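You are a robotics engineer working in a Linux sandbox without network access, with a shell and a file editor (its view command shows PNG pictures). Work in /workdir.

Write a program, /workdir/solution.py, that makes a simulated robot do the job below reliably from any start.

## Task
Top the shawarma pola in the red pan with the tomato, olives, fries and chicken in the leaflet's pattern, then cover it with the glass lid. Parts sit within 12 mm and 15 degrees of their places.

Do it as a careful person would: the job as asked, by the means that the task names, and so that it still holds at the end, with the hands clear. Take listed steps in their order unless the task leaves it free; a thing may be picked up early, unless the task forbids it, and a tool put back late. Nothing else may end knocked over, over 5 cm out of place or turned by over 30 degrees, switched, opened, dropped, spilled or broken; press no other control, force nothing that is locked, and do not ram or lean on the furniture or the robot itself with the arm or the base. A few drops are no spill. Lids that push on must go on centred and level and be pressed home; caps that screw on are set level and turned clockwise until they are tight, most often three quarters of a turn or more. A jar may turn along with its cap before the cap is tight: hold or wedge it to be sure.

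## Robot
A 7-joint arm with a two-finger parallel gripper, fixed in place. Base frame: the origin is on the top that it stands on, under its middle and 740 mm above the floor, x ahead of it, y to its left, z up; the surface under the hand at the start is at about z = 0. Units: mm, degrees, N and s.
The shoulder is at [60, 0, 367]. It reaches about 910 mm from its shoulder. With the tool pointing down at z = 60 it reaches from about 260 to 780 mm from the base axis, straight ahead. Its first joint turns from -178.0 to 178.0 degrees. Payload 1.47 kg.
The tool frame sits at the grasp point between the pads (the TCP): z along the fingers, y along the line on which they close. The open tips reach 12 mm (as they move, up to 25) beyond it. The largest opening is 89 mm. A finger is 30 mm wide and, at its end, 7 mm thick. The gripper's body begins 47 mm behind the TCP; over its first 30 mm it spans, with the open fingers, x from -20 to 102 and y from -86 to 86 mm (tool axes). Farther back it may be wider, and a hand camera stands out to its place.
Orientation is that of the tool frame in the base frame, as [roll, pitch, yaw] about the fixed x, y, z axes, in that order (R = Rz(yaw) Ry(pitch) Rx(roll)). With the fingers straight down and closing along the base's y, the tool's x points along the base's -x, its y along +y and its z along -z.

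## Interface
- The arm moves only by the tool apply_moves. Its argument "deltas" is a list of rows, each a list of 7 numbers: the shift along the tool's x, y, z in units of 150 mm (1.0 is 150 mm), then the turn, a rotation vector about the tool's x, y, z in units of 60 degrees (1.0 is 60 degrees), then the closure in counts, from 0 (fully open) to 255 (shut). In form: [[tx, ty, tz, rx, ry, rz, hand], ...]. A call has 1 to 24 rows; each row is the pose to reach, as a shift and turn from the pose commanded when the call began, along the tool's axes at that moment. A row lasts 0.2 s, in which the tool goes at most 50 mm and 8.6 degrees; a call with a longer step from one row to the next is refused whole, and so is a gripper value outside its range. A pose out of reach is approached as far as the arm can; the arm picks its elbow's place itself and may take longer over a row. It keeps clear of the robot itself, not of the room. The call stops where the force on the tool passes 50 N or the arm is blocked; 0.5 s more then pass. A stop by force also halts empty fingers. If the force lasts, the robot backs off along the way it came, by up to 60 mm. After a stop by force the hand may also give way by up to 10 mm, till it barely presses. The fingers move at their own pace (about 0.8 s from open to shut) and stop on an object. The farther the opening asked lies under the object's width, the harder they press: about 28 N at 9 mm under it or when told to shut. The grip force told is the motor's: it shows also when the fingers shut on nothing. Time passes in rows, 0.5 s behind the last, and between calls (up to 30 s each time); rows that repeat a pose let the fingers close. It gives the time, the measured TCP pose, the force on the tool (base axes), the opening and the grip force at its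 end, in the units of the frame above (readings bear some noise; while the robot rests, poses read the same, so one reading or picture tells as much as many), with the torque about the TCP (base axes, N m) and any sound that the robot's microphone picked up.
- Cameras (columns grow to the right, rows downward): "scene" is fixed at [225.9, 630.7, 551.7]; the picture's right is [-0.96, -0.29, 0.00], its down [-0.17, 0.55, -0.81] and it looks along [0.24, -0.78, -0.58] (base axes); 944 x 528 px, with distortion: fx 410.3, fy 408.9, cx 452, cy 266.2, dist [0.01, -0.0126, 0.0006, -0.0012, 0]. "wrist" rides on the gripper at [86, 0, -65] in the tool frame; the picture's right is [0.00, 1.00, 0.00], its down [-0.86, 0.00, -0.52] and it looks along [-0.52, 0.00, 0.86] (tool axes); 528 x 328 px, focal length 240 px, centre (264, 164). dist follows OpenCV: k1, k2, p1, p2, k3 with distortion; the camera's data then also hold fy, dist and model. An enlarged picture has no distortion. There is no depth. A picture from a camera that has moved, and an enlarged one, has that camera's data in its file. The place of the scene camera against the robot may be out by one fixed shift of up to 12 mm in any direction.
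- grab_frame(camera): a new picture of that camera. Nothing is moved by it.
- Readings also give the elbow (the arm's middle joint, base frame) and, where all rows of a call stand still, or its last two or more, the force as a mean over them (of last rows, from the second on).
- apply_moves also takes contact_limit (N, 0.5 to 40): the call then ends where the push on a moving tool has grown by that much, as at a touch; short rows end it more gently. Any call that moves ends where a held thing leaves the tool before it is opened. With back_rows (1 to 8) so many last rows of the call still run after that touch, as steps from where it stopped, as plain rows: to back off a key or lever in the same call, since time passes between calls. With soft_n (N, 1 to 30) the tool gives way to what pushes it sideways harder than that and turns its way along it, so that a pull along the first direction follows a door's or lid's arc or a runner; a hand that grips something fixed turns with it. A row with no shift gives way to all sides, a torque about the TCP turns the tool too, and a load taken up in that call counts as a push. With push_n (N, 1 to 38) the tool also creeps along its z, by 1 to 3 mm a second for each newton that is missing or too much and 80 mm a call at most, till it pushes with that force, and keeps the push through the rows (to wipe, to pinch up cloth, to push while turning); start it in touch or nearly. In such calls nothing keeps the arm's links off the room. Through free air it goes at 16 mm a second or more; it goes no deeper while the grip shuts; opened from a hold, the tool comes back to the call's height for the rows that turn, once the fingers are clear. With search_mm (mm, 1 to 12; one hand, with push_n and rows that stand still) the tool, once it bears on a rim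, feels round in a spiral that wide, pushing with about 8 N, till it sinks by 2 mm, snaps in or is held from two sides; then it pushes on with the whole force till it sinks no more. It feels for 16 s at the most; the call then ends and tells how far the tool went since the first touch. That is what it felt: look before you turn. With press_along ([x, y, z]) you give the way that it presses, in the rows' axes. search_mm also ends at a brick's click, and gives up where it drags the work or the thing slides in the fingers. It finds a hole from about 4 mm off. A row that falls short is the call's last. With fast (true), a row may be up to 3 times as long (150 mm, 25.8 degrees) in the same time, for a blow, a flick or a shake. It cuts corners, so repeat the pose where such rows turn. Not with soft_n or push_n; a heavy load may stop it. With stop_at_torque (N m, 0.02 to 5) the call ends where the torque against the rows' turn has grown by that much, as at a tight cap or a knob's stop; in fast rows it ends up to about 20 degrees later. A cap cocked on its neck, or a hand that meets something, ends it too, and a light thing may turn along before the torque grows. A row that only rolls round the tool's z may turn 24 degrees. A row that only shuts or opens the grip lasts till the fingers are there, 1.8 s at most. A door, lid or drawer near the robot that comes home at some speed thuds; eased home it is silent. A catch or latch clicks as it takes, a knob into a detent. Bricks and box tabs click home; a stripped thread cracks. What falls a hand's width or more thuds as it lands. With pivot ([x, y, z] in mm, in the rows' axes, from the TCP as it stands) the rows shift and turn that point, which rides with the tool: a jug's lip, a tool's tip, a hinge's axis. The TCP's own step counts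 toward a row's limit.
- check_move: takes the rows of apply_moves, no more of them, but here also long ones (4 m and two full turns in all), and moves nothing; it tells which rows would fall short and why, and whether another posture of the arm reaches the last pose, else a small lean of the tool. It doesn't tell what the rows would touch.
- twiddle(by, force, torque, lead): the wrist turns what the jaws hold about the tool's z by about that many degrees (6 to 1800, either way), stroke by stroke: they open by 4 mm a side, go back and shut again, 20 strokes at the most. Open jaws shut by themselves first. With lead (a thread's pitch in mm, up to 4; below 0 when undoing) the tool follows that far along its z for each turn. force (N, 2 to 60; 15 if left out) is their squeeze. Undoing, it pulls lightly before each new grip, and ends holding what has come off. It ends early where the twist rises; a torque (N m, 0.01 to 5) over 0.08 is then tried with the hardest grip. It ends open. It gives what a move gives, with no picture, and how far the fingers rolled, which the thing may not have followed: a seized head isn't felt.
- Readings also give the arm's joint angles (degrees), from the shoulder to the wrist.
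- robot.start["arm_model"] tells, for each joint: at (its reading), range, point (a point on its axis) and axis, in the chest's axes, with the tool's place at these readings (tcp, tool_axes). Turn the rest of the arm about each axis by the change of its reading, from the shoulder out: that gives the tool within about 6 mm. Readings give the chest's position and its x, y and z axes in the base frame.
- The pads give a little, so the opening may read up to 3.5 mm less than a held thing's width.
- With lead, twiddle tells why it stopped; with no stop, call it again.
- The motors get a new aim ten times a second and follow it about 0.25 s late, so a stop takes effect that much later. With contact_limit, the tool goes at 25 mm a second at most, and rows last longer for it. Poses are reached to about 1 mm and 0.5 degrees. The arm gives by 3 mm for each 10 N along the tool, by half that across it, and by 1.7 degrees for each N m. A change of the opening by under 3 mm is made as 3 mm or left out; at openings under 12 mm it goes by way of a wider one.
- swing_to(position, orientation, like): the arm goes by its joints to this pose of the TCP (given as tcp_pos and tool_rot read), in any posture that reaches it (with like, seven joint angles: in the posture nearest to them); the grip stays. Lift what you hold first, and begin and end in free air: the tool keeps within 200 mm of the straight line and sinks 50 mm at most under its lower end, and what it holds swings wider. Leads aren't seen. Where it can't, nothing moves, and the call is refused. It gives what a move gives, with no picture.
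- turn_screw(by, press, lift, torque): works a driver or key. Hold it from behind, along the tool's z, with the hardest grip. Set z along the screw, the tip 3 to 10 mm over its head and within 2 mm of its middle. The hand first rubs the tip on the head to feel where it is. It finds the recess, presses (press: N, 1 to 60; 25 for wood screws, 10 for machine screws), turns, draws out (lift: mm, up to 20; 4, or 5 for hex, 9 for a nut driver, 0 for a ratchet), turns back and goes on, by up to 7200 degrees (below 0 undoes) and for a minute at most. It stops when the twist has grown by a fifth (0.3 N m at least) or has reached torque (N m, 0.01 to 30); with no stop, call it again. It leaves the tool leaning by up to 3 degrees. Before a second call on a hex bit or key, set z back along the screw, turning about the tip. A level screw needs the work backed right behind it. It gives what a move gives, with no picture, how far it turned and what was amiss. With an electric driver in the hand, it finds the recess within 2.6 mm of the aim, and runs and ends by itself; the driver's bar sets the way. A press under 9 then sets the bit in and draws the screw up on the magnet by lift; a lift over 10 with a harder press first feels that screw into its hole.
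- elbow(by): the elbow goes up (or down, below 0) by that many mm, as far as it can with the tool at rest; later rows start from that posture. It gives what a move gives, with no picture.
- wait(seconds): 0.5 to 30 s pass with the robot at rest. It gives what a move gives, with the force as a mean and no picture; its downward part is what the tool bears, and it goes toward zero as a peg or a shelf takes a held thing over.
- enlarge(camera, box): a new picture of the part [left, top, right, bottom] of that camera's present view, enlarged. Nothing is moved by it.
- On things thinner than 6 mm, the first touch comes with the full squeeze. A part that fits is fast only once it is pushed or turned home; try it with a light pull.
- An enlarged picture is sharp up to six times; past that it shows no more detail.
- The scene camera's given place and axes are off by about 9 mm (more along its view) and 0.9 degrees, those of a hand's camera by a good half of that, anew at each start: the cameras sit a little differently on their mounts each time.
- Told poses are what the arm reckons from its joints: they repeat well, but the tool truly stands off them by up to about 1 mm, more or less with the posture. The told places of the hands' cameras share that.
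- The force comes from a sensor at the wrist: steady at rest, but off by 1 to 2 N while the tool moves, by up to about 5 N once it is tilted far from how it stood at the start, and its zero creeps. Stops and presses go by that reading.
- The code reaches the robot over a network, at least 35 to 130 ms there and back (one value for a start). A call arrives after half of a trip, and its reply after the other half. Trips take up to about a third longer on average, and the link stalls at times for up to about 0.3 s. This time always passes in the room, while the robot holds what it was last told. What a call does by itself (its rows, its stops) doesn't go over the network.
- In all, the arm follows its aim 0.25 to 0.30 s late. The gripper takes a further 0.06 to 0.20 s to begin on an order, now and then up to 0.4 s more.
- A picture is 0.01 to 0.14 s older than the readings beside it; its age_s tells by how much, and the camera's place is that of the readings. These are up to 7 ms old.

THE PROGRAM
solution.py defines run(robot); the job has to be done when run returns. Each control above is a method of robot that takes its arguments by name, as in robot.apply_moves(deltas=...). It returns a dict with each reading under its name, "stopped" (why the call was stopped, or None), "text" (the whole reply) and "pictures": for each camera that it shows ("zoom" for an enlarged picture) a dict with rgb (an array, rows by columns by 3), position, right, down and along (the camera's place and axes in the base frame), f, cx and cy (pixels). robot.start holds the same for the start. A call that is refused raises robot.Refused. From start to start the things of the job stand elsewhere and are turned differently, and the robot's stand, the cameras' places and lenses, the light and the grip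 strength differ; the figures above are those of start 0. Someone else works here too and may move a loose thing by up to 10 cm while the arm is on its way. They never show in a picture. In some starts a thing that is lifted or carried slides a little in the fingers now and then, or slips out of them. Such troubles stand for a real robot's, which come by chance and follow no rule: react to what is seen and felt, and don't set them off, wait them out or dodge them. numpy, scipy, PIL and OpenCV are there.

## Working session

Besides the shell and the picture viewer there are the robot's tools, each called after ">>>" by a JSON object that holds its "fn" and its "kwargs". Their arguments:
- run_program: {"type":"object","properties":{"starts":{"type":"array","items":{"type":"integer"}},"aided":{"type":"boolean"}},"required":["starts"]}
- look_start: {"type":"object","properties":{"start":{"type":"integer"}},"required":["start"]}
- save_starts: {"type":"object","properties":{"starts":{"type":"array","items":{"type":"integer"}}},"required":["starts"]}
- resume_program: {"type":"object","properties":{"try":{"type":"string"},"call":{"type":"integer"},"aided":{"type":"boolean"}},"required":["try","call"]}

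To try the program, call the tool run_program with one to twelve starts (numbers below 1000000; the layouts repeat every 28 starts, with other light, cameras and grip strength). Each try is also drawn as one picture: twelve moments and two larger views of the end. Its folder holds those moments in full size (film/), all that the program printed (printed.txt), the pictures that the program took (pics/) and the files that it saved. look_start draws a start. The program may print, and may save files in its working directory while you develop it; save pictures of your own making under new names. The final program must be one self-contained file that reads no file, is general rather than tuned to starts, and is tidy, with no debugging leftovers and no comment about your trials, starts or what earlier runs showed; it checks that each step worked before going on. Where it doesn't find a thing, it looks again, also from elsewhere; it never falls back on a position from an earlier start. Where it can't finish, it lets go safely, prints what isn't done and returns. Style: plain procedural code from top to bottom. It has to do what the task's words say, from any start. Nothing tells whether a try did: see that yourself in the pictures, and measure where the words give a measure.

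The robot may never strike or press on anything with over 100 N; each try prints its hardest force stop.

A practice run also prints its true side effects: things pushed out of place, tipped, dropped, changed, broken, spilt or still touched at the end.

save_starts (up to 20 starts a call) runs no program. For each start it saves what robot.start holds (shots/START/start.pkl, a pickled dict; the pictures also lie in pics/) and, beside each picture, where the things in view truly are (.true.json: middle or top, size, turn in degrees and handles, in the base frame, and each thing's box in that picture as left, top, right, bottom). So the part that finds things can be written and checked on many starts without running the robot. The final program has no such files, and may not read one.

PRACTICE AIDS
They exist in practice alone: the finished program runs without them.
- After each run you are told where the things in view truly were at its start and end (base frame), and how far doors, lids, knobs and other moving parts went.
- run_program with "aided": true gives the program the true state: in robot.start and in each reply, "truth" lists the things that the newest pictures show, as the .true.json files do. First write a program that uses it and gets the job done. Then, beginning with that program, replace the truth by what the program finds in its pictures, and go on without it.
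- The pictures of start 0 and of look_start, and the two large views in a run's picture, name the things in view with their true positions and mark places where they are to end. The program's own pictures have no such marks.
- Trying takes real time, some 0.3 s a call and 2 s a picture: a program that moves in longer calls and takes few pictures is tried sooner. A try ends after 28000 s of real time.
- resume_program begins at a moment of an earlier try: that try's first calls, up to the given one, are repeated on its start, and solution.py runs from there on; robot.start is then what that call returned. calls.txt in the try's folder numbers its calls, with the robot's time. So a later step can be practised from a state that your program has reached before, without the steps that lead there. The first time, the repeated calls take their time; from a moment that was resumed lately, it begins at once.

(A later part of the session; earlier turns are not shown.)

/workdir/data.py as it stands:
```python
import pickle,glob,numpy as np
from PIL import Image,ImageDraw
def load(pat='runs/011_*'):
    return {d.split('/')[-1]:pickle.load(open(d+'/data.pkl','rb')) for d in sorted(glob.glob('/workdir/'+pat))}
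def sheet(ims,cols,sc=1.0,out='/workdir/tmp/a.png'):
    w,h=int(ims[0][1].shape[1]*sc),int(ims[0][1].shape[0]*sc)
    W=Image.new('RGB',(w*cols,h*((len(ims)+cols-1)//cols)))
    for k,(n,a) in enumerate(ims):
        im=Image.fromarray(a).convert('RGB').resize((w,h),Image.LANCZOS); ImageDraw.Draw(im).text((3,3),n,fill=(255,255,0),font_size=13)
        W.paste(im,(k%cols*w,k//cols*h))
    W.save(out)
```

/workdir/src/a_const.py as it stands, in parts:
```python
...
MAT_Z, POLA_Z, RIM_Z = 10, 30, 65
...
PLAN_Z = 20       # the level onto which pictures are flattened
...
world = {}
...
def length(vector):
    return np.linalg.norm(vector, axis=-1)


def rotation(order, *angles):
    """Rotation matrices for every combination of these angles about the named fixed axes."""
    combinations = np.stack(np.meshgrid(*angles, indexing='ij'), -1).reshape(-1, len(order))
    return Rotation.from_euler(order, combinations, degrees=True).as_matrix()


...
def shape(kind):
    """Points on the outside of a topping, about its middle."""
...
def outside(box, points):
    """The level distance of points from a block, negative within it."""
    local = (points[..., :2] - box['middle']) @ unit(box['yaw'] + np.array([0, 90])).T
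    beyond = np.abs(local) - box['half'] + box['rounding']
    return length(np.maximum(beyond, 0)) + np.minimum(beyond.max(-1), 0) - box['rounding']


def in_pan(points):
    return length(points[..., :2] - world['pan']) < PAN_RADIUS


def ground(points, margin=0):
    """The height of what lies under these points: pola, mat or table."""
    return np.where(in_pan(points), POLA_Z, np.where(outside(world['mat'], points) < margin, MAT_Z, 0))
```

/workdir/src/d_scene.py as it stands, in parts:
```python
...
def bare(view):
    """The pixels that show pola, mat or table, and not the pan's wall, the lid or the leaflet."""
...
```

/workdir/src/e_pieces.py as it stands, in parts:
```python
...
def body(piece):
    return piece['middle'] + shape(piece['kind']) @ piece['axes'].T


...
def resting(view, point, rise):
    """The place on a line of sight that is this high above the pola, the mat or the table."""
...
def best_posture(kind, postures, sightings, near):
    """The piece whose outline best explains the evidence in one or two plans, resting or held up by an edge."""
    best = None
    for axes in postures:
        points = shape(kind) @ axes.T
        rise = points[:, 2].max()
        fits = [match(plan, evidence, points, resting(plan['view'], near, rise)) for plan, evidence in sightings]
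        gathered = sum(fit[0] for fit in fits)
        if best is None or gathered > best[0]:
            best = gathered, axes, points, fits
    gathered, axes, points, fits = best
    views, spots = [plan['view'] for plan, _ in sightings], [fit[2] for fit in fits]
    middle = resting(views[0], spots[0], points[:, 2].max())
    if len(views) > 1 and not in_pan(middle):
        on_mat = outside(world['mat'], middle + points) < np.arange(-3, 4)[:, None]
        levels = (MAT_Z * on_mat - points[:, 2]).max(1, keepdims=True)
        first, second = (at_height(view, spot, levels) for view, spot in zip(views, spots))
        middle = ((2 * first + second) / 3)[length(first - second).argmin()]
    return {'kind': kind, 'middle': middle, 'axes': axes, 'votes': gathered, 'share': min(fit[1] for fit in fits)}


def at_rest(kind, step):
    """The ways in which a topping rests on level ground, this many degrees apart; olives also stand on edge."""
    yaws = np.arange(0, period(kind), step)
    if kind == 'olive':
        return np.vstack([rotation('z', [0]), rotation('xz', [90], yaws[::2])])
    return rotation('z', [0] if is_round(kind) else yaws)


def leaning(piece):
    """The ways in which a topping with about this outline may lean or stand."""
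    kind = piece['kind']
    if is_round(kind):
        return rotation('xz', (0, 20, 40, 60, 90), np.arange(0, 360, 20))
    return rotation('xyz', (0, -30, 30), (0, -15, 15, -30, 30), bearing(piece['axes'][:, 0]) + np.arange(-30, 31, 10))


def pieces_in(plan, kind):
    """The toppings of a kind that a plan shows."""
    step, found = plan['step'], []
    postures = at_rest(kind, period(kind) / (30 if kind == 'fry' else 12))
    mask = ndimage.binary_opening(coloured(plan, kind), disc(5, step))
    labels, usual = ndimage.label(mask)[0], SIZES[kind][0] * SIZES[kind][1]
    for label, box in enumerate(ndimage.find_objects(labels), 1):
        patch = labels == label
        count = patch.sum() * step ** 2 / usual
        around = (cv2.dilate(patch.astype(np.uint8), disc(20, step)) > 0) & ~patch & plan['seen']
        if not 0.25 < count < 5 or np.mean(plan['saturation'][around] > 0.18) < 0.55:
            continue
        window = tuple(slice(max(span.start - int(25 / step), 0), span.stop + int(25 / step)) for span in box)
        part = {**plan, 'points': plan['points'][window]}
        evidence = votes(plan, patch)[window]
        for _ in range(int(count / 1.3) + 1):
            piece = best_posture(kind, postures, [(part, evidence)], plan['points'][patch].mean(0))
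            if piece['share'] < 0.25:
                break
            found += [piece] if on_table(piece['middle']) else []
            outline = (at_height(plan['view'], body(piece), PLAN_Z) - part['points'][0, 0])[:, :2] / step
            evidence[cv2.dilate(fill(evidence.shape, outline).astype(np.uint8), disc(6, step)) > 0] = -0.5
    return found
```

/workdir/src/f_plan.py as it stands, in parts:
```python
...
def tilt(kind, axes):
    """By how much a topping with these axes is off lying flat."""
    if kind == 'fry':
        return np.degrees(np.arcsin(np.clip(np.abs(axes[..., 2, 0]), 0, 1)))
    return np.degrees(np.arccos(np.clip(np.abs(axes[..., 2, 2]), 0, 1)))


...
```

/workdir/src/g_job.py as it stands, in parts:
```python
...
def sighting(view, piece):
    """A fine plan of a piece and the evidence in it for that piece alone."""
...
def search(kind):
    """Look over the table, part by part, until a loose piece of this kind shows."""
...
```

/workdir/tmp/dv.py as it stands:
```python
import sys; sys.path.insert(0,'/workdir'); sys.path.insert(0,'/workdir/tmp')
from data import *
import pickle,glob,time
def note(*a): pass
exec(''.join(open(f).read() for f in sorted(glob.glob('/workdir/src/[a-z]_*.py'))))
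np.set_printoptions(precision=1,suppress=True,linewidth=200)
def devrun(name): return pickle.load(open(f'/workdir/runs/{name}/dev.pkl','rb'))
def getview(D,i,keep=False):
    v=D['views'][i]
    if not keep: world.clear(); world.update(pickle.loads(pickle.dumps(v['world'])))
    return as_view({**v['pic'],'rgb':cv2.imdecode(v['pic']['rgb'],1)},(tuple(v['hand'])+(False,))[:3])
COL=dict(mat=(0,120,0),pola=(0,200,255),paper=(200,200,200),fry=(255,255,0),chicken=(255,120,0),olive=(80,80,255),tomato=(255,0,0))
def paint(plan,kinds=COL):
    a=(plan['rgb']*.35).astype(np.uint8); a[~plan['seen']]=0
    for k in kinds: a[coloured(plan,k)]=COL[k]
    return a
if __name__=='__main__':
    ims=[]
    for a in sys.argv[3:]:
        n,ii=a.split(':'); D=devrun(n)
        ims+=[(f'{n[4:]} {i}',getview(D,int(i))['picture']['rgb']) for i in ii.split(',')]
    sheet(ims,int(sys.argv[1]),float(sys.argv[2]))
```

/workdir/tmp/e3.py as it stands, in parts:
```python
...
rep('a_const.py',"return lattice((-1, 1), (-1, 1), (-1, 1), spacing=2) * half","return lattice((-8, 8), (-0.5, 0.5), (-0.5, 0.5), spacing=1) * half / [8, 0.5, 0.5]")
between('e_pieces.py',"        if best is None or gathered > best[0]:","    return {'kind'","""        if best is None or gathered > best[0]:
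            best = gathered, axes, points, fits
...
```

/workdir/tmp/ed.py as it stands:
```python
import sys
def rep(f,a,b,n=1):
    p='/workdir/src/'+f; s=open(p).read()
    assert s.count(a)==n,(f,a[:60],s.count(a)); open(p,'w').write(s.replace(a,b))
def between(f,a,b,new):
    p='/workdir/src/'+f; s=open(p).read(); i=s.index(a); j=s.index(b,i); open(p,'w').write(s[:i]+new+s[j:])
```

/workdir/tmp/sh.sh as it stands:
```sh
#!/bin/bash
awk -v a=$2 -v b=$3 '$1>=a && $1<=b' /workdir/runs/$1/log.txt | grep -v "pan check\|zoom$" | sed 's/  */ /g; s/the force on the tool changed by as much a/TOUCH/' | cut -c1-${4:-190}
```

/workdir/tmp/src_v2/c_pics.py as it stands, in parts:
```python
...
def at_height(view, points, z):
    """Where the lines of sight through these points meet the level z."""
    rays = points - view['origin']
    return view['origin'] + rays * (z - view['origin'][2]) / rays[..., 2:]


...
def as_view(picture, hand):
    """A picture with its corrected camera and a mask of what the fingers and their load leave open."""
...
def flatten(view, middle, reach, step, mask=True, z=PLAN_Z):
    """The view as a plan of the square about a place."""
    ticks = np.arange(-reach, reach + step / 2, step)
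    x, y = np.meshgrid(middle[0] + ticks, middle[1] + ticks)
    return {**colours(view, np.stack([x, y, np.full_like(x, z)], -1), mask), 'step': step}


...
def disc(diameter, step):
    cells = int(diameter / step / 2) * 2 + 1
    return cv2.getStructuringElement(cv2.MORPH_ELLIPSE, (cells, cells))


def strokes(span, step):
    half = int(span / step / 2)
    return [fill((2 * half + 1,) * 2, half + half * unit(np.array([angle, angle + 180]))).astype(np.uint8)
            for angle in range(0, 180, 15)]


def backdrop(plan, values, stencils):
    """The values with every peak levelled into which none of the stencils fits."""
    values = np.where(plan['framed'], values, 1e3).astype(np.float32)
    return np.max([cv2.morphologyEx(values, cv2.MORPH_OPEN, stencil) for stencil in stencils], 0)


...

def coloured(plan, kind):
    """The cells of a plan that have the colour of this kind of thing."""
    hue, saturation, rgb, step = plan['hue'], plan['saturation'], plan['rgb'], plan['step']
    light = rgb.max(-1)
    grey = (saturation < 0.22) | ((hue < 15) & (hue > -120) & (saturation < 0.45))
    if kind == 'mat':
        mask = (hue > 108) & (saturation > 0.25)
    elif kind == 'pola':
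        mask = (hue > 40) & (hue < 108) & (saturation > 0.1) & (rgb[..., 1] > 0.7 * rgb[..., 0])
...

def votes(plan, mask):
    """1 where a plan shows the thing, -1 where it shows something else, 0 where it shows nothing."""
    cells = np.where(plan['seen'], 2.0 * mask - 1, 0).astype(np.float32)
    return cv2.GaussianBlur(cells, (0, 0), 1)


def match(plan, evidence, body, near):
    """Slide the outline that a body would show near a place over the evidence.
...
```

View /workdir/tmp/a.png

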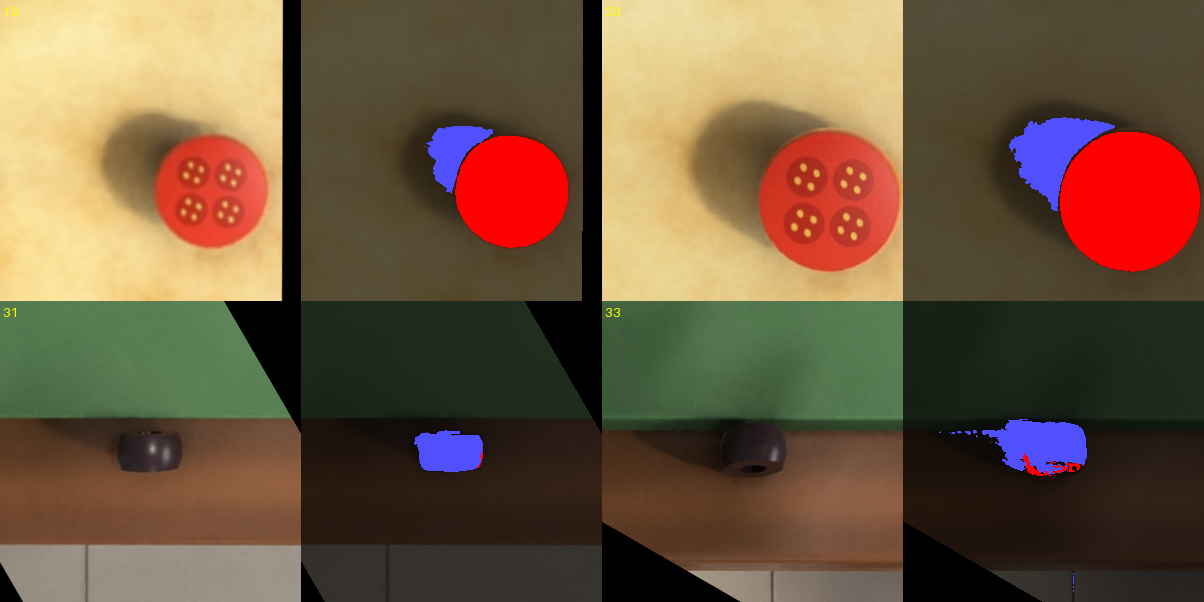

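```bash
cd /workdir
grep " map " runs/020_start46/log.txt | cut -c1-900; tmp/sh.sh 020_start46 478 560 110 | grep -v "truth err\|short row" | head -70
```

```text
  27.8 c17 map tom[693, 81, 15]0.75 oli[378, 79, 20]0.64 fry[275, -240, 6]0.86 fry[223, -180, 16]0.85 fry[225, -138, 16]0.81 chi[366, 131, 8]0.59 oli[636, -234, 10]0.49 fry[330, -139, 16]0.80 fry[330, -97, 16]0.80 oli[401, -53, 15]0.65 oli[214, 66, 20]0.65 oli[166, 77, 20]0.66 oli[263, 78, 20]0.61 oli[305, 91, 20]0.60 fry[223, -97, 16]0.77 chi[221, -32, 18]0.74 chi[298, -20, 18]0.68 chi[213, 26, 18]0.72 chi[312, 28, 18]0.73
 542.0 c445 map tom[554, -46, 35]0.88L oli[603, -45, 35]0.83L oli[580, -90, 35]0.83L fry[611, -12, 36]0.89L fry[611, -80, 36]0.90L fry[552, 21, 36]0.87L fry[495, -13, 36]0.86L fry[553, -112, 36]0.89L fry[496, -79, 36]0.82L chi[641, -45, 38]0.93L chi[598, -121, 38]0.92L chi[510, -123, 38]0.92L chi[599, 31, 38]0.86L chi[508, 31, 38]0.93L oli[527, -89, 35]0.59 oli[503, -46, 35]0.50 oli[575, -5, 40]0.67 oli[529, -5, 40]0.64
 608.0 c524 map tom[554, -46, 35]0.88L oli[603, -45, 35]0.83L oli[580, -90, 35]0.83L fry[611, -12, 36]0.89L fry[611, -80, 36]0.90L fry[552, 21, 36]0.87L fry[495, -13, 36]0.86L fry[553, -112, 36]0.89L fry[496, -79, 36]0.82L chi[641, -45, 38]0.93L chi[598, -121, 38]0.92L chi[510, -123, 38]0.92L chi[599, 31, 38]0.86L chi[508, 31, 38]0.93L oli[576, -2, 35]0.76L oli[528, -2, 35]0.79L oli[502, -46, 35]0.78L oli[527, -89, 35]0.55
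 667.6 c591 map tom[554, -46, 35]0.88L oli[603, -45, 35]0.83L oli[580, -90, 35]0.83L fry[611, -12, 36]0.89L fry[611, -80, 36]0.90L fry[552, 21, 36]0.87L fry[495, -13, 36]0.86L fry[553, -112, 36]0.89L fry[496, -79, 36]0.82L chi[641, -45, 38]0.93L chi[598, -121, 38]0.92L chi[510, -123, 38]0.92L chi[599, 31, 38]0.86L chi[508, 31, 38]0.93L oli[576, -2, 35]0.76L oli[502, -46, 35]0.78L oli[528, -88, 35]0.57 oli[530, -4, 40]0.66
 481.2 c381 view 101 [466.9 6. 132.4 29.9 0.1 -0.2] 
 481.2 c382 examine chicken [507.5 30.9 37.8] -153.0 tilt 0.0 share 0.93
 481.2 c382 misfit chicken 0 0.2
 481.2 c382 SEARCH chicken
 483.5 c385 view 103 [524.3 -62.1 204.5 29.9 -0.1 0. ] 
 486.3 c388 view 104 [311.3 58. 185.4 29.9 -0. 0. ] 
 489.9 c391 view 105 [262. -30.8 165.4 90. -15.1 15. ] 
 493.3 c394 view 106 [ 182.6 -200.8 170.4 60.1 7.6 13.2] 
 495.8 c397 view 107 [ 323.5 -204.1 185.2 60.1 0. -0. ] 
 498.6 c400 view 108 [ 232.7 -364. 175.4 60.1 0. -0. ] 
 502.7 c403 view 109 [ 521.5 -215. 182.7 -0.2 -0.4 -0.3] 
 505.8 c406 view 110 [ 709.1 -176. 186.8 -0.2 0.1 0.2] 
 508.4 c409 view 111 [708.3 84.1 184.3 0.1 0.1 0. ] 
 510.7 c412 view 112 [519.4 125.3 175.5 0.2 0.2 0.2] 
 512.8 c415 view 113 [507.5 -46.3 146.6 0.1 -0.3 -0.3] 
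 515.5 c418 view 114 [293.2 76.5 127. 0. 0.1 0. ] 
 519.5 c421 view 115 [220.4 117.9 110.2 -90. 0.2 -14.8] 
 522.9 c424 view 116 [ 283.2 -98.9 111.3 -150.1 -12.9 -7.4] 
 524.8 c427 view 117 [ 380.8 -151.9 126.1 -150. -0.4 -0. ] 
 527.3 c430 view 118 [ 289.1 -312.3 116.6 -149.9 0.2 0. ] 
 531.3 c433 view 119 [ 593.8 -192. 126.6 -150. 0. -0.1] 
 535.1 c436 view 120 [ 743.6 -129.9 125.6 -90.5 0. 0.1] 
 538.1 c439 view 121 [742.4 130.5 125.3 -89.9 0. -0.3] 
 540.1 c442 view 122 [552. 197.4 109.3 -89.7 -0. -14.8] 
 542.0 c445 view 123 [553. -8.6 195. -89.9 0.1 -0.1] 
 542.0 c445 map tom[554, -46, 35]0.88L oli[603, -45, 35]0.83L oli[580, -90, 35]0.83L fry[611, -12, 36]0.89L fr
 544.6 c448 view 124 [574.7 44.7 132.9 -90. -0.1 -0.1] 
 544.6 c449 examine olive [576.4 -2.4 35. ] 0.0 tilt 0.0 share 0.76
 544.6 c449 misfit olive 5 0.15
 547.2 c452 view 126 [529. 46.9 130.4 -90. -0.2 -0.1] 
 547.2 c453 examine olive [527.8 -2.3 35. ] 0.0 tilt 0.0 share 0.79
 547.2 c453 misfit olive 0 0.04
 548.9 c456 view 128 [502.3 3.7 131.9 -90. 0.2 0.5] 
 548.9 c457 examine olive [501.9 -45.7 35. ] 0.0 tilt 0.0 share 0.78
 548.9 c457 misfit olive 1 0.11
 550.8 c460 view 130 [526.8 -39.9 131.6 -90.1 -0.2 -0.3] 
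 550.8 c461 examine olive [527.4 -87.7 35. ] 0.0 tilt 0.0 share 0.76
 550.8 c461 misfit olive 2 0.09
 550.8 c461 SEARCH chicken
 552.9 c464 view 132 [552.9 -11.5 205.5 -90. 0.2 0.1] 
 555.5 c467 view 133 [340.1 107.9 185.1 -90. 0.1 -0.3] 
 557.5 c470 view 134 [262.3 120. 164.8 -90.2 -14.8 -14.8] 
```

```bash
cd /workdir; cat > tmp/v5.py <<'EOF'
from dv import *
D=devrun('020_start46'); ims=[]
for i,c,R,k in ((0,(243,159,8),60,'chicken'),(104,(243,159,8),60,'chicken'),(105,(243,159,8),60,'chicken'),(115,(243,159,8),60,'chicken'),(103,(553,-45,35),80,'olive'),(123,(553,-45,35),80,'olive')):
    getview(D,max(i,10)); v=getview(D,i,True); p=flatten(v,at_height(v,np.array(c,float),20),R,R/150,bare(v)); ims+=[(str(i),p['rgb'].astype(np.uint8)),('',paint(p,[k]))]
    print(i,p['hue'][140:160,140:160].mean().round(),p['saturation'][140:160,140:160].mean().round(2),p['rgb'][140:160,140:160].mean((0,1)),'bg',p['hue'][140:160,220:260].mean().round(),p['saturation'][140:160,220:260].mean().round(2),p['rgb'][140:160,220:260].mean((0,1)))
    print('   ',[(q['middle'],round(float(q['share']),2)) for q in pieces_in(flatten(v,at_height(v,np.array(c,float),20),100,1.25,bare(v)),k)])
sheet(ims,4,1)
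EOF
python3 tmp/v5.py
```

```text
0 48.0 0.7 [145.2  85.1  45.3] bg 36.0 0.11 [141.2 123.7 107.9]
    []
104 49.0 0.72 [141.2  82.8  43.2] bg 39.0 0.39 [96.2 69.4 51.4]
    []
105 -121.0 0.09 [0. 0. 0.] bg -121.0 0.09 [0. 0. 0.]
    []
115 44.0 0.63 [123.2  73.4  42.1] bg 21.0 0.13 [136.  118.2 104.9]
    []
103 22.0 1.24 [153.4  44.6  25.2] bg 20.0 0.16 [94.2 82.5 67.5]
    [(array([578.8, -87.2,  35. ]), 0.64), (array([529.8, -85.9,  39.5]), 0.55), (array([505.6, -44.6,  39.5]), 0.64), (array([602.2, -45. ,  35. ]), 0.63), (array([529.6,  -1.6,  35. ]), 0.67), (array([576.4,  -1.6,  35. ]), 0.57)]
123 15.0 1.01 [158.4  55.3  39.2] bg 22.0 0.16 [82.  71.8 59.2]
    [(array([578.7, -89.4,  35. ]), 0.67), (array([527.3, -88.2,  35. ]), 0.59), (array([503.7, -48.2,  39.5]), 0.6), (array([602.1, -46.2,  35. ]), 0.64), (array([574.7,  -4.8,  39.5]), 0.66), (array([528.9,  -4.8,  39.5]), 0.62)]<string>:405: RuntimeWarning: overflow encountered in add
```

View /workdir/tmp/a.png

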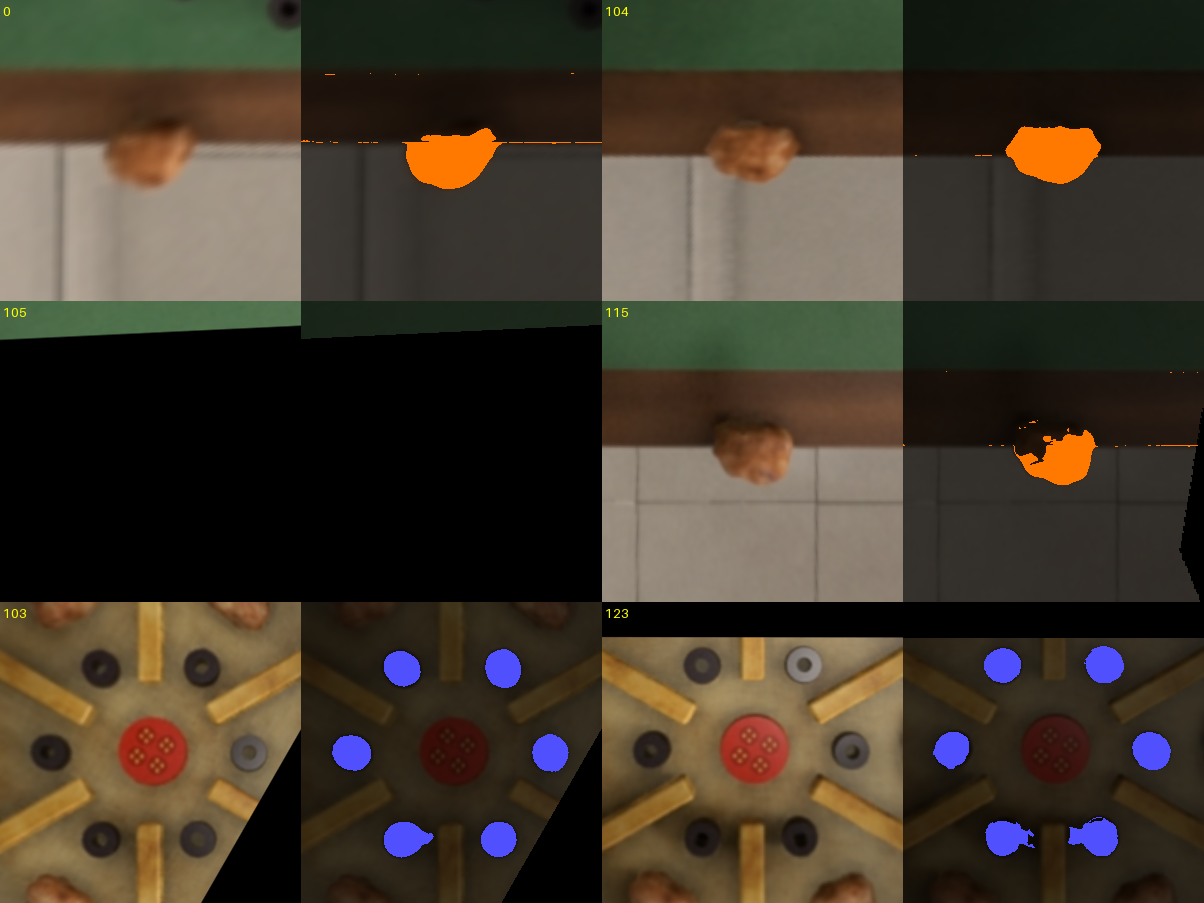

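```bash
cd /workdir
cat > tmp/mv.py <<'EOF'
from dv import *
for n in sys.argv[1:]:
    D=devrun(n); last={}; L=open(f'runs/{n}/log.txt').read().splitlines(); print(n)
    pans=[(x['t'],t['centre'][:2]) for x in D['views'] for t in x['truth'] if 'pan' in t['name']]
    print('  pan',[p for p,q in zip(pans[1:],pans) if length(np.subtract(p[1],q[1]))>1.5])
    for k,l in enumerate(L):
        if 'MISSED' in l:
            t=float(l.split()[0]); pl=[m for m in L[:k] if ' plan ' in m][-1]; g=np.array(pl.split('grasp [')[1].split(']')[0].split(),float)
            b=[x for x in D['views'] if x['t']<t][-2]; a=[x for x in D['views'] if x['t']>t][:3]
            near=lambda x:sorted([(round(length(np.array(u['centre'][:2])-g[:2])),u['name'][:7],u['centre'],u['tilt']) for u in x['truth'] if 'pan' not in u['name']])[:1]
            print('  ',t,g,[' '.join(m.split()[2:])[:40] for m in L[k-2:k]],near(b),'->',near(a[0]))
    F=[(round(m[0]),np.round(m[4],1).tolist()) for m in D['moves'] if np.hypot(*m[4][:2])>2.5]; print('  side forces',F[:12])
EOF
python3 tmp/mv.py 020_start{28,32,37,47,49,51,55} 019_start5 | cut -c1-330; python3 -c "
import glob
print(''.join(open(f).read() for f in sorted(glob.glob('/workdir/src/[a-z]_*.py'))).splitlines()[404])"
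```

```text
020_start28
  pan []
   56.8 [411.2  69.6  36.2 -60.    0.    0. ] ['plan 3.6 grasp [411.2 69.6 36.2 -60. 0. ', 'gripped 11.2 0.2'] [(2, 'olive r', [413.0, 70.0, 15.0], 0)] -> [(74, 'chicken', [383.0, 1.0, 18.0], 0)]
  side forces []
020_start32
  pan []
   113.0 [333.8  89.4  36.2 -90.    0.   -0. ] ['plan 3.8 grasp [333.8 89.4 36.2 -90. 0. ', 'gripped 10.8 0.0'] [(0, 'olive r', [334.0, 89.0, 15.0], 0)] -> [(71, 'olive r', [263.0, 82.0, 15.0], 0)]
  side forces []
020_start37
  pan []
  side forces [(135, [2.5, 1.0, 0.9]), (137, [2.6, 0.9, 0.5]), (138, [2.9, 1.6, 0.8])]
020_start47
  pan []
   230.1 [ 333.6 -138.9   36.4    0.     0.     0. ] ['plan 3.9 grasp [ 333.6 -138.9 36.4 0. 0.', 'gripped 4.4 0.0'] [(6, 'french ', [328.0, -138.0, 16.0], 0)] -> [(43, 'french ', [328.0, -96.0, 16.0], 0)]
  side forces []
020_start49
  pan []
  side forces []
020_start51
  pan [(30.7, [594.0, -23.0])]
  side forces [(581, [1.1, 5.1, 1.5]), (586, [1.7, 2.0, -3.6])]
020_start55
  pan []
   385.6 [ 217.8 -137.7   36.4    3.     0.     0. ] ['plan 8.3 grasp [ 217.8 -137.7 36.4 3. 0.', 'gripped 4.4 0.0'] [(5, 'french ', [223.0, -138.0, 16.0], 0)] -> [(43, 'french ', [223.0, -180.0, 16.0], 0)]
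  side forces [(609, [1.4, -3.3, -1.0])]
019_start5
  pan [(231.0, [593.0, -24.0])]
  side forces [(334, [-3.4, -4.5, 2.0]), (338, [-3.6, -4.2, 2.0]), (340, [-3.4, -4.1, 2.0]), (342, [-3.5, -4.0, 1.6]), (418, [2.8, -0.4, -1.5])]
        mask = (grey & (darker + 0.3 * duller > 0.4) & (darker > -0.1)) | ((darker > 0.55) & (saturation < 0.6))
```

```bash
cd /workdir; cat > tmp/mk.py <<'EOF'
# dataset of examined pieces: (run, view index, zoom, kind, fit, truth)
from dv import *
import re
out=[]; conf={}; wide=[]
for r in sorted(glob.glob('runs/019_*')+glob.glob('runs/02*_*')):
    n=r[5:]
    try: D=devrun(n)
    except Exception: continue
    L=open(r+'/log.txt').read().splitlines(); last=None; conf[n]=[]
    for k,l in enumerate(L):
        m=re.search(r' view (\d+) .*zoom',l)
        if m: last=int(m[1])
        m=re.search(r'(examine (\w+)|two views) \[([^\]]*)\].*share ([\d.]+)',l)
        if not m: continue
        c=np.array(m[3].split(),float); x=D['views'][last]
        if m[2]:
            kind=m[2]; T=sorted([t for t in x['truth'] if kind[:3] in t['name']],key=lambda t:length(np.array(t['centre'][:2])-c[:2]))
            T=T[0] if T and length(np.array(T[0]['centre'][:2])-c[:2])<8 else None
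            out.append(dict(n=n,i=last,kind=kind,c=c,share=float(m[4]),T=T,v={k:x[k] for k in ('pic','hand','world')},second=None))
            if float(m[4])>.6: conf[n].append((kind,c))
        else: out[-1]['second']={k:x[k] for k in ('pic','hand','world')}
    idx=[i for i,x in enumerate(D['views']) if x['pic']['f']<300 and 'handles' in x['world'] and x['hand'][1]>20 and not (len(x['hand'])>2 and x['hand'][2])]
    W=D['views'][idx[0]]['world']
    wide+=[dict(n=n,i=i,v={**{k:D['views'][i][k] for k in ('pic','hand')},'world':W}) for i in (0,1,3,4)]+[dict(n=n,i=i,v={k:D['views'][i][k] for k in ('pic','hand','world')}) for i in idx[::5]]
pickle.dump(dict(ex=out,conf=conf,wide=wide),open('tmp/reg.pkl','wb')); print(len(out),len(wide),sum(o['second'] is not None for o in out))
EOF
python3 tmp/mk.py; ls -la tmp/reg.pkl; cat > tmp/rg.py <<'EOF'
from dv import *
import dv
R=pickle.load(open('tmp/reg.pkl','rb'))
def rv(x,keep=False):
    if not keep: world.clear(); world.update(pickle.loads(pickle.dumps(x['world'])))
    return as_view({**x['pic'],'rgb':cv2.imdecode(x['pic']['rgb'],1)},(tuple(x['hand'])+(False,))[:3])
dv.close_up=lambda view,place,reach:view
def first(o):
    v=rv(o['v']); p={'kind':o['kind'],'middle':o['c'],'axes':rotation('z',o['T']['yaw'] if o['T'] else 0)[0]}
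    s=[sighting(v,p)]; return best_posture(o['kind'],at_rest(o['kind'],6),s,p['middle']),s
EOF
cat > tmp/o2.py <<'EOF'
from rg import *
rows=[]
for o in R['ex']:
    if o['kind']!='olive' or o['share']<.3: continue
    v=rv(o['v']); p=flatten(v,at_height(v,o['c'],20),60,.5,bare(v)); light=p['rgb'].max(-1); dark=np.where(p['seen'],6-np.log(light+4),0); darker=dark-backdrop(p,dark,strokes(50,.5))
    r=length(p['points'][...,:2]-p['points'][120,120,:2]); m=(r<8)&(r>4); s=p['saturation'][m]; h=p['hue'][m]
    grey=(s<.22)|((h<15)&(h>-120)&(s<.45))
    rows.append((int(o['n'][9:]),o['i'],ground(o['c']),o['share'],o['T'] is not None,grey.mean(),np.median(s),np.median(h),np.median(darker[m])))
rows=np.array(rows,float); np.set_printoptions(precision=2)
print(len(rows)); print(rows[np.argsort(rows[:,5])[:25]])
EOF
python3 tmp/o2.py 2>&1 | grep -v Warn
```

```text
816 287 38
-rw-r--r-- 1 agent agent 253529608 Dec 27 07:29 tmp/reg.pkl
286
[[ 33.    20.    30.     0.68   0.     0.     0.44  65.78   0.66]
 [ 33.    22.    30.     0.66   0.     0.     0.43  65.75   0.64]
 [ 37.    30.     0.     0.71   1.     0.63   0.22 -12.6    0.47]
 [ 33.    78.     0.     0.74   1.     0.63   0.26 -15.55   0.53]
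 [ 33.    66.     0.     0.78   1.     0.63   0.26 -16.09   0.54]
 [ 33.    82.     0.     0.75   1.     0.63   0.26 -15.3    0.53]
 [ 33.    70.     0.     0.68   1.     0.64   0.27 -10.34   0.44]
 [ 33.    31.     0.     0.69   1.     0.64   0.26 -12.48   0.46]
 [ 33.    74.     0.     0.68   1.     0.64   0.28 -10.37   0.45]
 [ 32.    20.     0.     0.78   1.     0.66   0.18 -16.78   0.47]
 [  5.   105.     0.     0.78   1.     0.68   0.2  -27.51   0.45]
 [ 37.   116.    30.     0.8    1.     0.85   0.2  -27.59   1.04]
 [  1.    48.    10.     0.86   0.     0.85   0.17 -27.24   0.83]
 [  3.    18.    30.     0.83   1.     0.85   0.16 -25.68   1.27]
 [ 32.    27.    10.     0.85   1.     0.85   0.16 -33.02   0.64]
 [ 24.    35.    10.     0.85   1.     0.86   0.18 -26.49   0.72]
 [ 47.    32.    10.     0.83   0.     0.86   0.16 -31.96   0.72]
 [  1.    39.    10.     0.86   0.     0.86   0.16 -27.45   0.82]
 [  1.    23.    30.     0.87   1.     0.86   0.18 -26.71   1.37]
 [ 30.    46.    30.     0.82   0.     0.87   0.17 -17.43   1.44]
 [ 30.    36.     0.     0.81   1.     0.87   0.18 -11.89   0.9 ]
 [ 33.    41.    10.     0.83   1.     0.87   0.23 -30.64   0.69]
 [ 24.    28.    30.     0.82   1.     0.87   0.2  -17.29   1.16]
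 [ 13.    20.    30.     0.83   1.     0.87   0.15 -26.04   1.23]
 [ 24.    16.    30.     0.83   1.     0.88   0.2  -18.65   1.4 ]]
```

```bash
cd /workdir; cat > tmp/o3.py <<'EOF'
from rg import *
import warnings; warnings.simplefilter('ignore')
src=open('src/c_pics.py').read(); a=src.index('def coloured'); src=src[a:src.index('def votes')]
old="mask = (grey & (darker + 0.3 * duller > 0.4) & (darker > -0.1)) | ((darker > 0.55) & (saturation < 0.6))"
core="mask = grey & (darker + 0.3 * duller > 0.4) & (darker > -0.1)"
V={'A':old,'B':core,'C':core+"; mask |= (darker > 0.55) & (cv2.dilate(mask.astype(np.uint8), disc(4, step)) > 0)",
   'D':core+"; mask |= (darker > 0.45) & (saturation < 0.6) & (hue < 35) & (hue > -120)"}
for k in sys.argv[1:]:
    exec(src.replace(old,V[k]),dv.__dict__); E=[]; ph=[]
    for o in R['ex']:
        if o['kind']!='olive' or (o['T'] is None and o['share']>.7): continue
        f,_=first(o)
        if o['T']: E.append((length(f['middle'][:2]-o['T']['centre'][:2]),f['share'],(tilt('olive',f['axes'])>45)!=(60<o['T']['tilt']<120)))
        else: ph.append(round(float(f['share']),2))
    E=np.array(E,float); good=bad=0
    for x in R['wide'][::2]:
        v=rv(x['v']); m=at_height(v, v['origin'] + v['axes'] @ [0, -0.2, 1], PLAN_Z); p=flatten(v,m,min(330,1.1*v['origin'][2]),1.25,bare(v))
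        for q in dv.pieces_in(p,'olive'):
            ok=any(kk=='olive' and length(c[:2]-q['middle'][:2])<14 for kk,c in R['conf'][x['n']]); good+=ok; bad+=not ok
    print(k,'err',np.percentile(E[:,0],[50,90,99,100]),'share',np.percentile(E[:,1],[0,2,10,50])*100,'wrong posture',E[:,2].sum(),'others',sorted(ph)[::-1][:8],'wide good/bad',good,bad,flush=True)
EOF
(python3 tmp/o3.py A B > tmp/oa.txt &  python3 tmp/o3.py C D > tmp/ob.txt; wait); cat tmp/oa.txt tmp/ob.txt
```

```text
A err [1.1 3.4 4.1 4.3] share [68.1 71.  74.9 79.8] wrong posture 0.0 others [0.68, 0.65, 0.31, 0.07, 0.06, 0.05, 0.05, 0.05] wide good/bad 341 21
B err [1.1 3.  4.7 4.8] share [52.6 56.9 59.7 65.7] wrong posture 66.0 others [0.07, 0.06, 0.05, 0.05, 0.05, 0.05, 0.05, 0.05] wide good/bad 303 7
C err [1.1 3.4 4.1 4.3] share [67.4 70.8 75.1 79.8] wrong posture 0.0 others [0.07, 0.06, 0.05, 0.05, 0.05, 0.05, 0.05, 0.05] wide good/bad 334 8
D err [1.  3.  4.6 4.7] share [56.  56.7 58.3 65.7] wrong posture 53.0 others [0.07, 0.06, 0.05, 0.05, 0.05, 0.05, 0.05, 0.05] wide good/bad 315 9
```

```bash
cd /workdir; cat > tmp/e6.py <<'EOF'
from ed import *
rep('c_pics.py',"""        mask = (grey & (darker + 0.3 * duller > 0.4) & (darker > -0.1)) | ((darker > 0.55) & (saturation < 0.6))
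""","""        mask = grey & (darker + 0.3 * duller > 0.4) & (darker > -0.1)
        mask |= (darker > 0.55) & (cv2.dilate(mask.astype(np.uint8), disc(4, step)) > 0)
""")
rep('c_pics.py',"    return np.max([cv2.morphologyEx(values, cv2.MORPH_OPEN, stencil) for stencil in stencils], 0)","    return np.max([cv2.morphologyEx(values, cv2.MORPH_OPEN, stencil) for stencil in stencils], 0).clip(-1e3, 1e3)")
rep('e_pieces.py',"> 0.18) < 0.55","> 0.18) < 0.33")
between('e_pieces.py',"    best = None\n","def at_rest(","""    views, options = [plan['view'] for plan, _ in sightings], []
    for axes in postures:
        points = shape(kind) @ axes.T
        rise = points[:, 2].max()
        gathered, shares, spots = zip(*(match(plan, evidence, points, resting(plan['view'], near, rise))
                                        for plan, evidence in sightings))
        middle, gap = resting(views[0], spots[0], rise), 0
        if len(views) > 1:
            on_mat = outside(world['mat'], middle + points) < np.arange(-2, 3)[:, None]
            levels = (np.where(in_pan(middle), POLA_Z, MAT_Z * on_mat) - points[:, 2]).max(1, keepdims=True)
            first, second = (at_height(view, spot, levels) for view, spot in zip(views, spots))
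            gaps = length(first - second)
            middle, gap = ((2 * first + second) / 3)[gaps.argmin()], gaps.min()
        piece = {'kind': kind, 'middle': middle, 'axes': axes, 'share': min(shares)}
        options.append((sum(gathered) - GAPK * gap ** 2, piece))
    return max(options, key=lambda option: option[0])[1]


""")
EOF
cd tmp; python3 e6.py; cd ..; grep -n "\['votes'\]" src/*; cat > tmp/t7.py <<'EOF'
from rg import *
for K in map(float,sys.argv[1:]):
  dv.GAPK=K; print('K',K)
  for o in R['ex']:
    if o['second'] is None or o['share']<.35: continue
    kind=o['kind']; f,s=first(o)
    if not(outside(world['mat'], body(f)).min() < 3 and outside(world['mat'], f['middle']) > -5):
        if o['T'] and o['T']['tilt']>5: print('SKIPPED',o['n'],o['T'])
        continue
    s.append(sighting(rv(o['second']),f)); f=best_posture(kind,leaning(f),s,f['middle'])
    for size in (10,5): f=best_posture(kind, rotation('xyz', *[(0, -size, size)] * 3) @ f['axes'], s, f['middle'])
    z=f['axes'][:,2]*np.sign(f['axes'][2,2]+1e-9)
    print(o['n'][9:],kind[:3],f['middle'].round(),'err',(f['middle']-o['T']['centre']) if o['T'] else '','tilt',round(float(tilt(kind,f['axes']))),o['T'] and o['T']['tilt'],z[:2],round(float(f['share']),2))
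EOF
(python3 tmp/t7.py 0 > tmp/oa.txt &  python3 tmp/t7.py 4 > tmp/ob.txt; wait); paste <(sed 's/  */ /g' tmp/oa.txt) <(sed 's/.*err/err/; s/  */ /g' tmp/ob.txt)
```

```text
K 0.0	K 4.0
13 fry [ 285. -211. 16.] err [ 0.8 -0.6 0. ] tilt 0 0 [0. 0.] 0.81	err [ 0.8 -0.6 0. ] tilt 0 0 [0. 0.] 0.81
13 chi [225. 138. 12.] err [ 2.7 0.9 -2.5] tilt 20 30 [0. 0.3] 0.9	err [ 2.5 1.2 -4.5] tilt 25 30 [0.1 0.4] 0.89
2 oli [403. 85. 11.] err [1.9 0.5 1.1] tilt 42 37 [-0.6 -0.3] 0.79	err [ 1.7 0.6 -5. ] tilt 0 37 [0. 0.] 0.83
2 oli [283. 83. 9.] err [ 1.8 -0.1 -0.8] tilt 41 43 [-0. 0.7] 0.82	err [ 1.4 -0. -5. ] tilt 0 43 [0. 0.] 0.77
24 fry [ 297. -220. 17.] err [0.5 0.1 0.8] tilt 15 19 [ 0.1 -0.2] 0.77	err [0.5 0.1 0.8] tilt 15 19 [ 0.1 -0.2] 0.77
24 chi [343. 135. 13.] err [2.8 0.7 0.2] tilt 16 33 [0.2 0.1] 0.73	err [2.6 0.9 0.7] tilt 24 33 [0.2 0.4] 0.72
26 fry [ 305. -218. 17.] err [ 0.3 -0.3 1.6] tilt 19 17 [ 0. -0.3] 0.72	err [ 0.3 -0.3 1.6] tilt 19 17 [ 0. -0.3] 0.72
3 tom [762. 123. 17.] err tilt 8 None [ 0.1 -0.1] 0.9	err tilt 0 None [0. 0.] 0.91
3 oli [221. 133. 14.] err [1.7 0.3 4.2] tilt 40 40 [-0.6 -0.2] 0.85	err [ 0.9 0.4 -0.8] tilt 40 40 [0. 0.6] 0.78
3 chi [292. 122. 18.] err [1.9 2.1 0.4] tilt 19 0 [0.3 0.2] 0.84	err [1.9 2.1 0.4] tilt 19 0 [0.3 0.2] 0.84
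5 oli [322. 135. 18.] err [-0.1 0.7 8.8] tilt 85 90 [ 0. -1.] 0.78	err [-0.2 0. 0.5] tilt 90 90 [-0. -1.] 0.75
6 tom [723. 135. 13.] err tilt 34 None [0.1 0.5] 0.94	err tilt 32 None [0.2 0.5] 0.94
6 oli [224. 122. 15.] err tilt 0 None [0. 0.] 0.77	err tilt 0 None [0. 0.] 0.77
30 oli [401. 84. 16.] err [0.5 0.1 5.8] tilt 36 37 [ 0.5 -0.3] 0.81	err [ 0.5 -0. -0.4] tilt 55 37 [0.1 0.8] 0.74
30 oli [281. 81. 13.] err [ 0.5 -1.6 2.6] tilt 47 43 [-0.1 0.7] 0.85	err [ 0.5 -1.7 1.8] tilt 45 43 [0. 0.7] 0.85
33 tom [732. 129. 14.] err tilt 39 None [0.1 0.6] 0.91	err tilt 39 None [0.1 0.6] 0.91
33 oli [321. 133. 10.] err [-0.6 -0.8 0.5] tilt 90 90 [ 0. -1.] 0.67	err [-0.4 -0.6 3.1] tilt 89 90 [ 0.1 -1. ] 0.68
33 oli [322. 133. 10.] err [-0.4 -1.2 0.6] tilt 85 90 [ 0.1 -1. ] 0.7	err [-0.2 -1. 0.6] tilt 85 90 [ 0.1 -1. ] 0.7
33 oli [322. 133. 10.] err [ 0.2 -1.3 0.6] tilt 85 90 [ 0.1 -1. ] 0.71	err [-0.2 -1. 0.5] tilt 87 90 [ 0.2 -1. ] 0.71
33 oli [322. 133. 10.] err [-0.2 -1.3 0.6] tilt 85 90 [ 0.1 -1. ] 0.7	err [-0.2 -1.1 0.6] tilt 86 90 [ 0.1 -1. ] 0.71
33 oli [322. 133. 9.] err [-0.3 -1.3 0.5] tilt 90 90 [ 0.1 -1. ] 0.59	err [-0.2 -1.1 0.6] tilt 85 90 [ 0. -1.] 0.64
33 oli [322. 133. 10.] err [-0.3 -1.1 0.6] tilt 85 90 [ 0. -1.] 0.59	err [-0.3 -1.1 0.6] tilt 85 90 [ 0. -1.] 0.59
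37 chi [394. 139. 10.] err [ 2.9 1.4 -2.2] tilt 38 31 [0.3 0.5] 0.73	err [3.2 1.4 1.3] tilt 17 31 [0.3 0.1] 0.68
46 chi [367. 123. 18.] err [-0.1 0.4 -0.2] tilt 16 0 [-0.1 0.3] 0.73	err [-0.1 0.4 -0.2] tilt 16 0 [-0.1 0.3] 0.73
47 oli [389. 135. 5.] err [ 0.2 -0.5 -4. ] tilt 0 35 [0. 0.] 0.82	err [ 0.3 -0.5 -1.5] tilt 20 35 [-0.1 0.3] 0.79
47 chi [322. 137. 15.] err [ 2.1 -0.2 0.8] tilt 42 24 [0.7 0.1] 0.78	err [ 2.1 -0.2 0.8] tilt 42 24 [0.7 0.1] 0.78
49 fry [ 293. -235. 13.] err [ 0.1 -0.4 0.1] tilt 9 12 [ 0.1 -0.2] 0.76	err [ 0.1 -0.4 0.1] tilt 9 12 [ 0.1 -0.2] 0.76
49 chi [372. 129. 14.] err [ 1.6 0.6 -1.3] tilt 26 33 [0.2 0.4] 0.8	err [ 1.6 0.6 -1.3] tilt 26 33 [0.2 0.4] 0.8
55 tom [756. 123. 16.] err tilt 5 None [ 0. -0.1] 0.92	err tilt 5 None [0. 0.1] 0.92
55 oli [347. 135. 9.] err [-0. 0.7 -1.1] tilt 36 37 [-0.1 0.6] 0.82	err [-0. 0.3 -0.8] tilt 41 37 [-0.6 -0.3] 0.82
55 fry [ 297. -240. 14.] err [ 0.5 -0.2 1.6] tilt 4 10 [ 0. -0.1] 0.78	err [ 0.5 -0.2 1.6] tilt 4 10 [ 0. -0.1] 0.78
```

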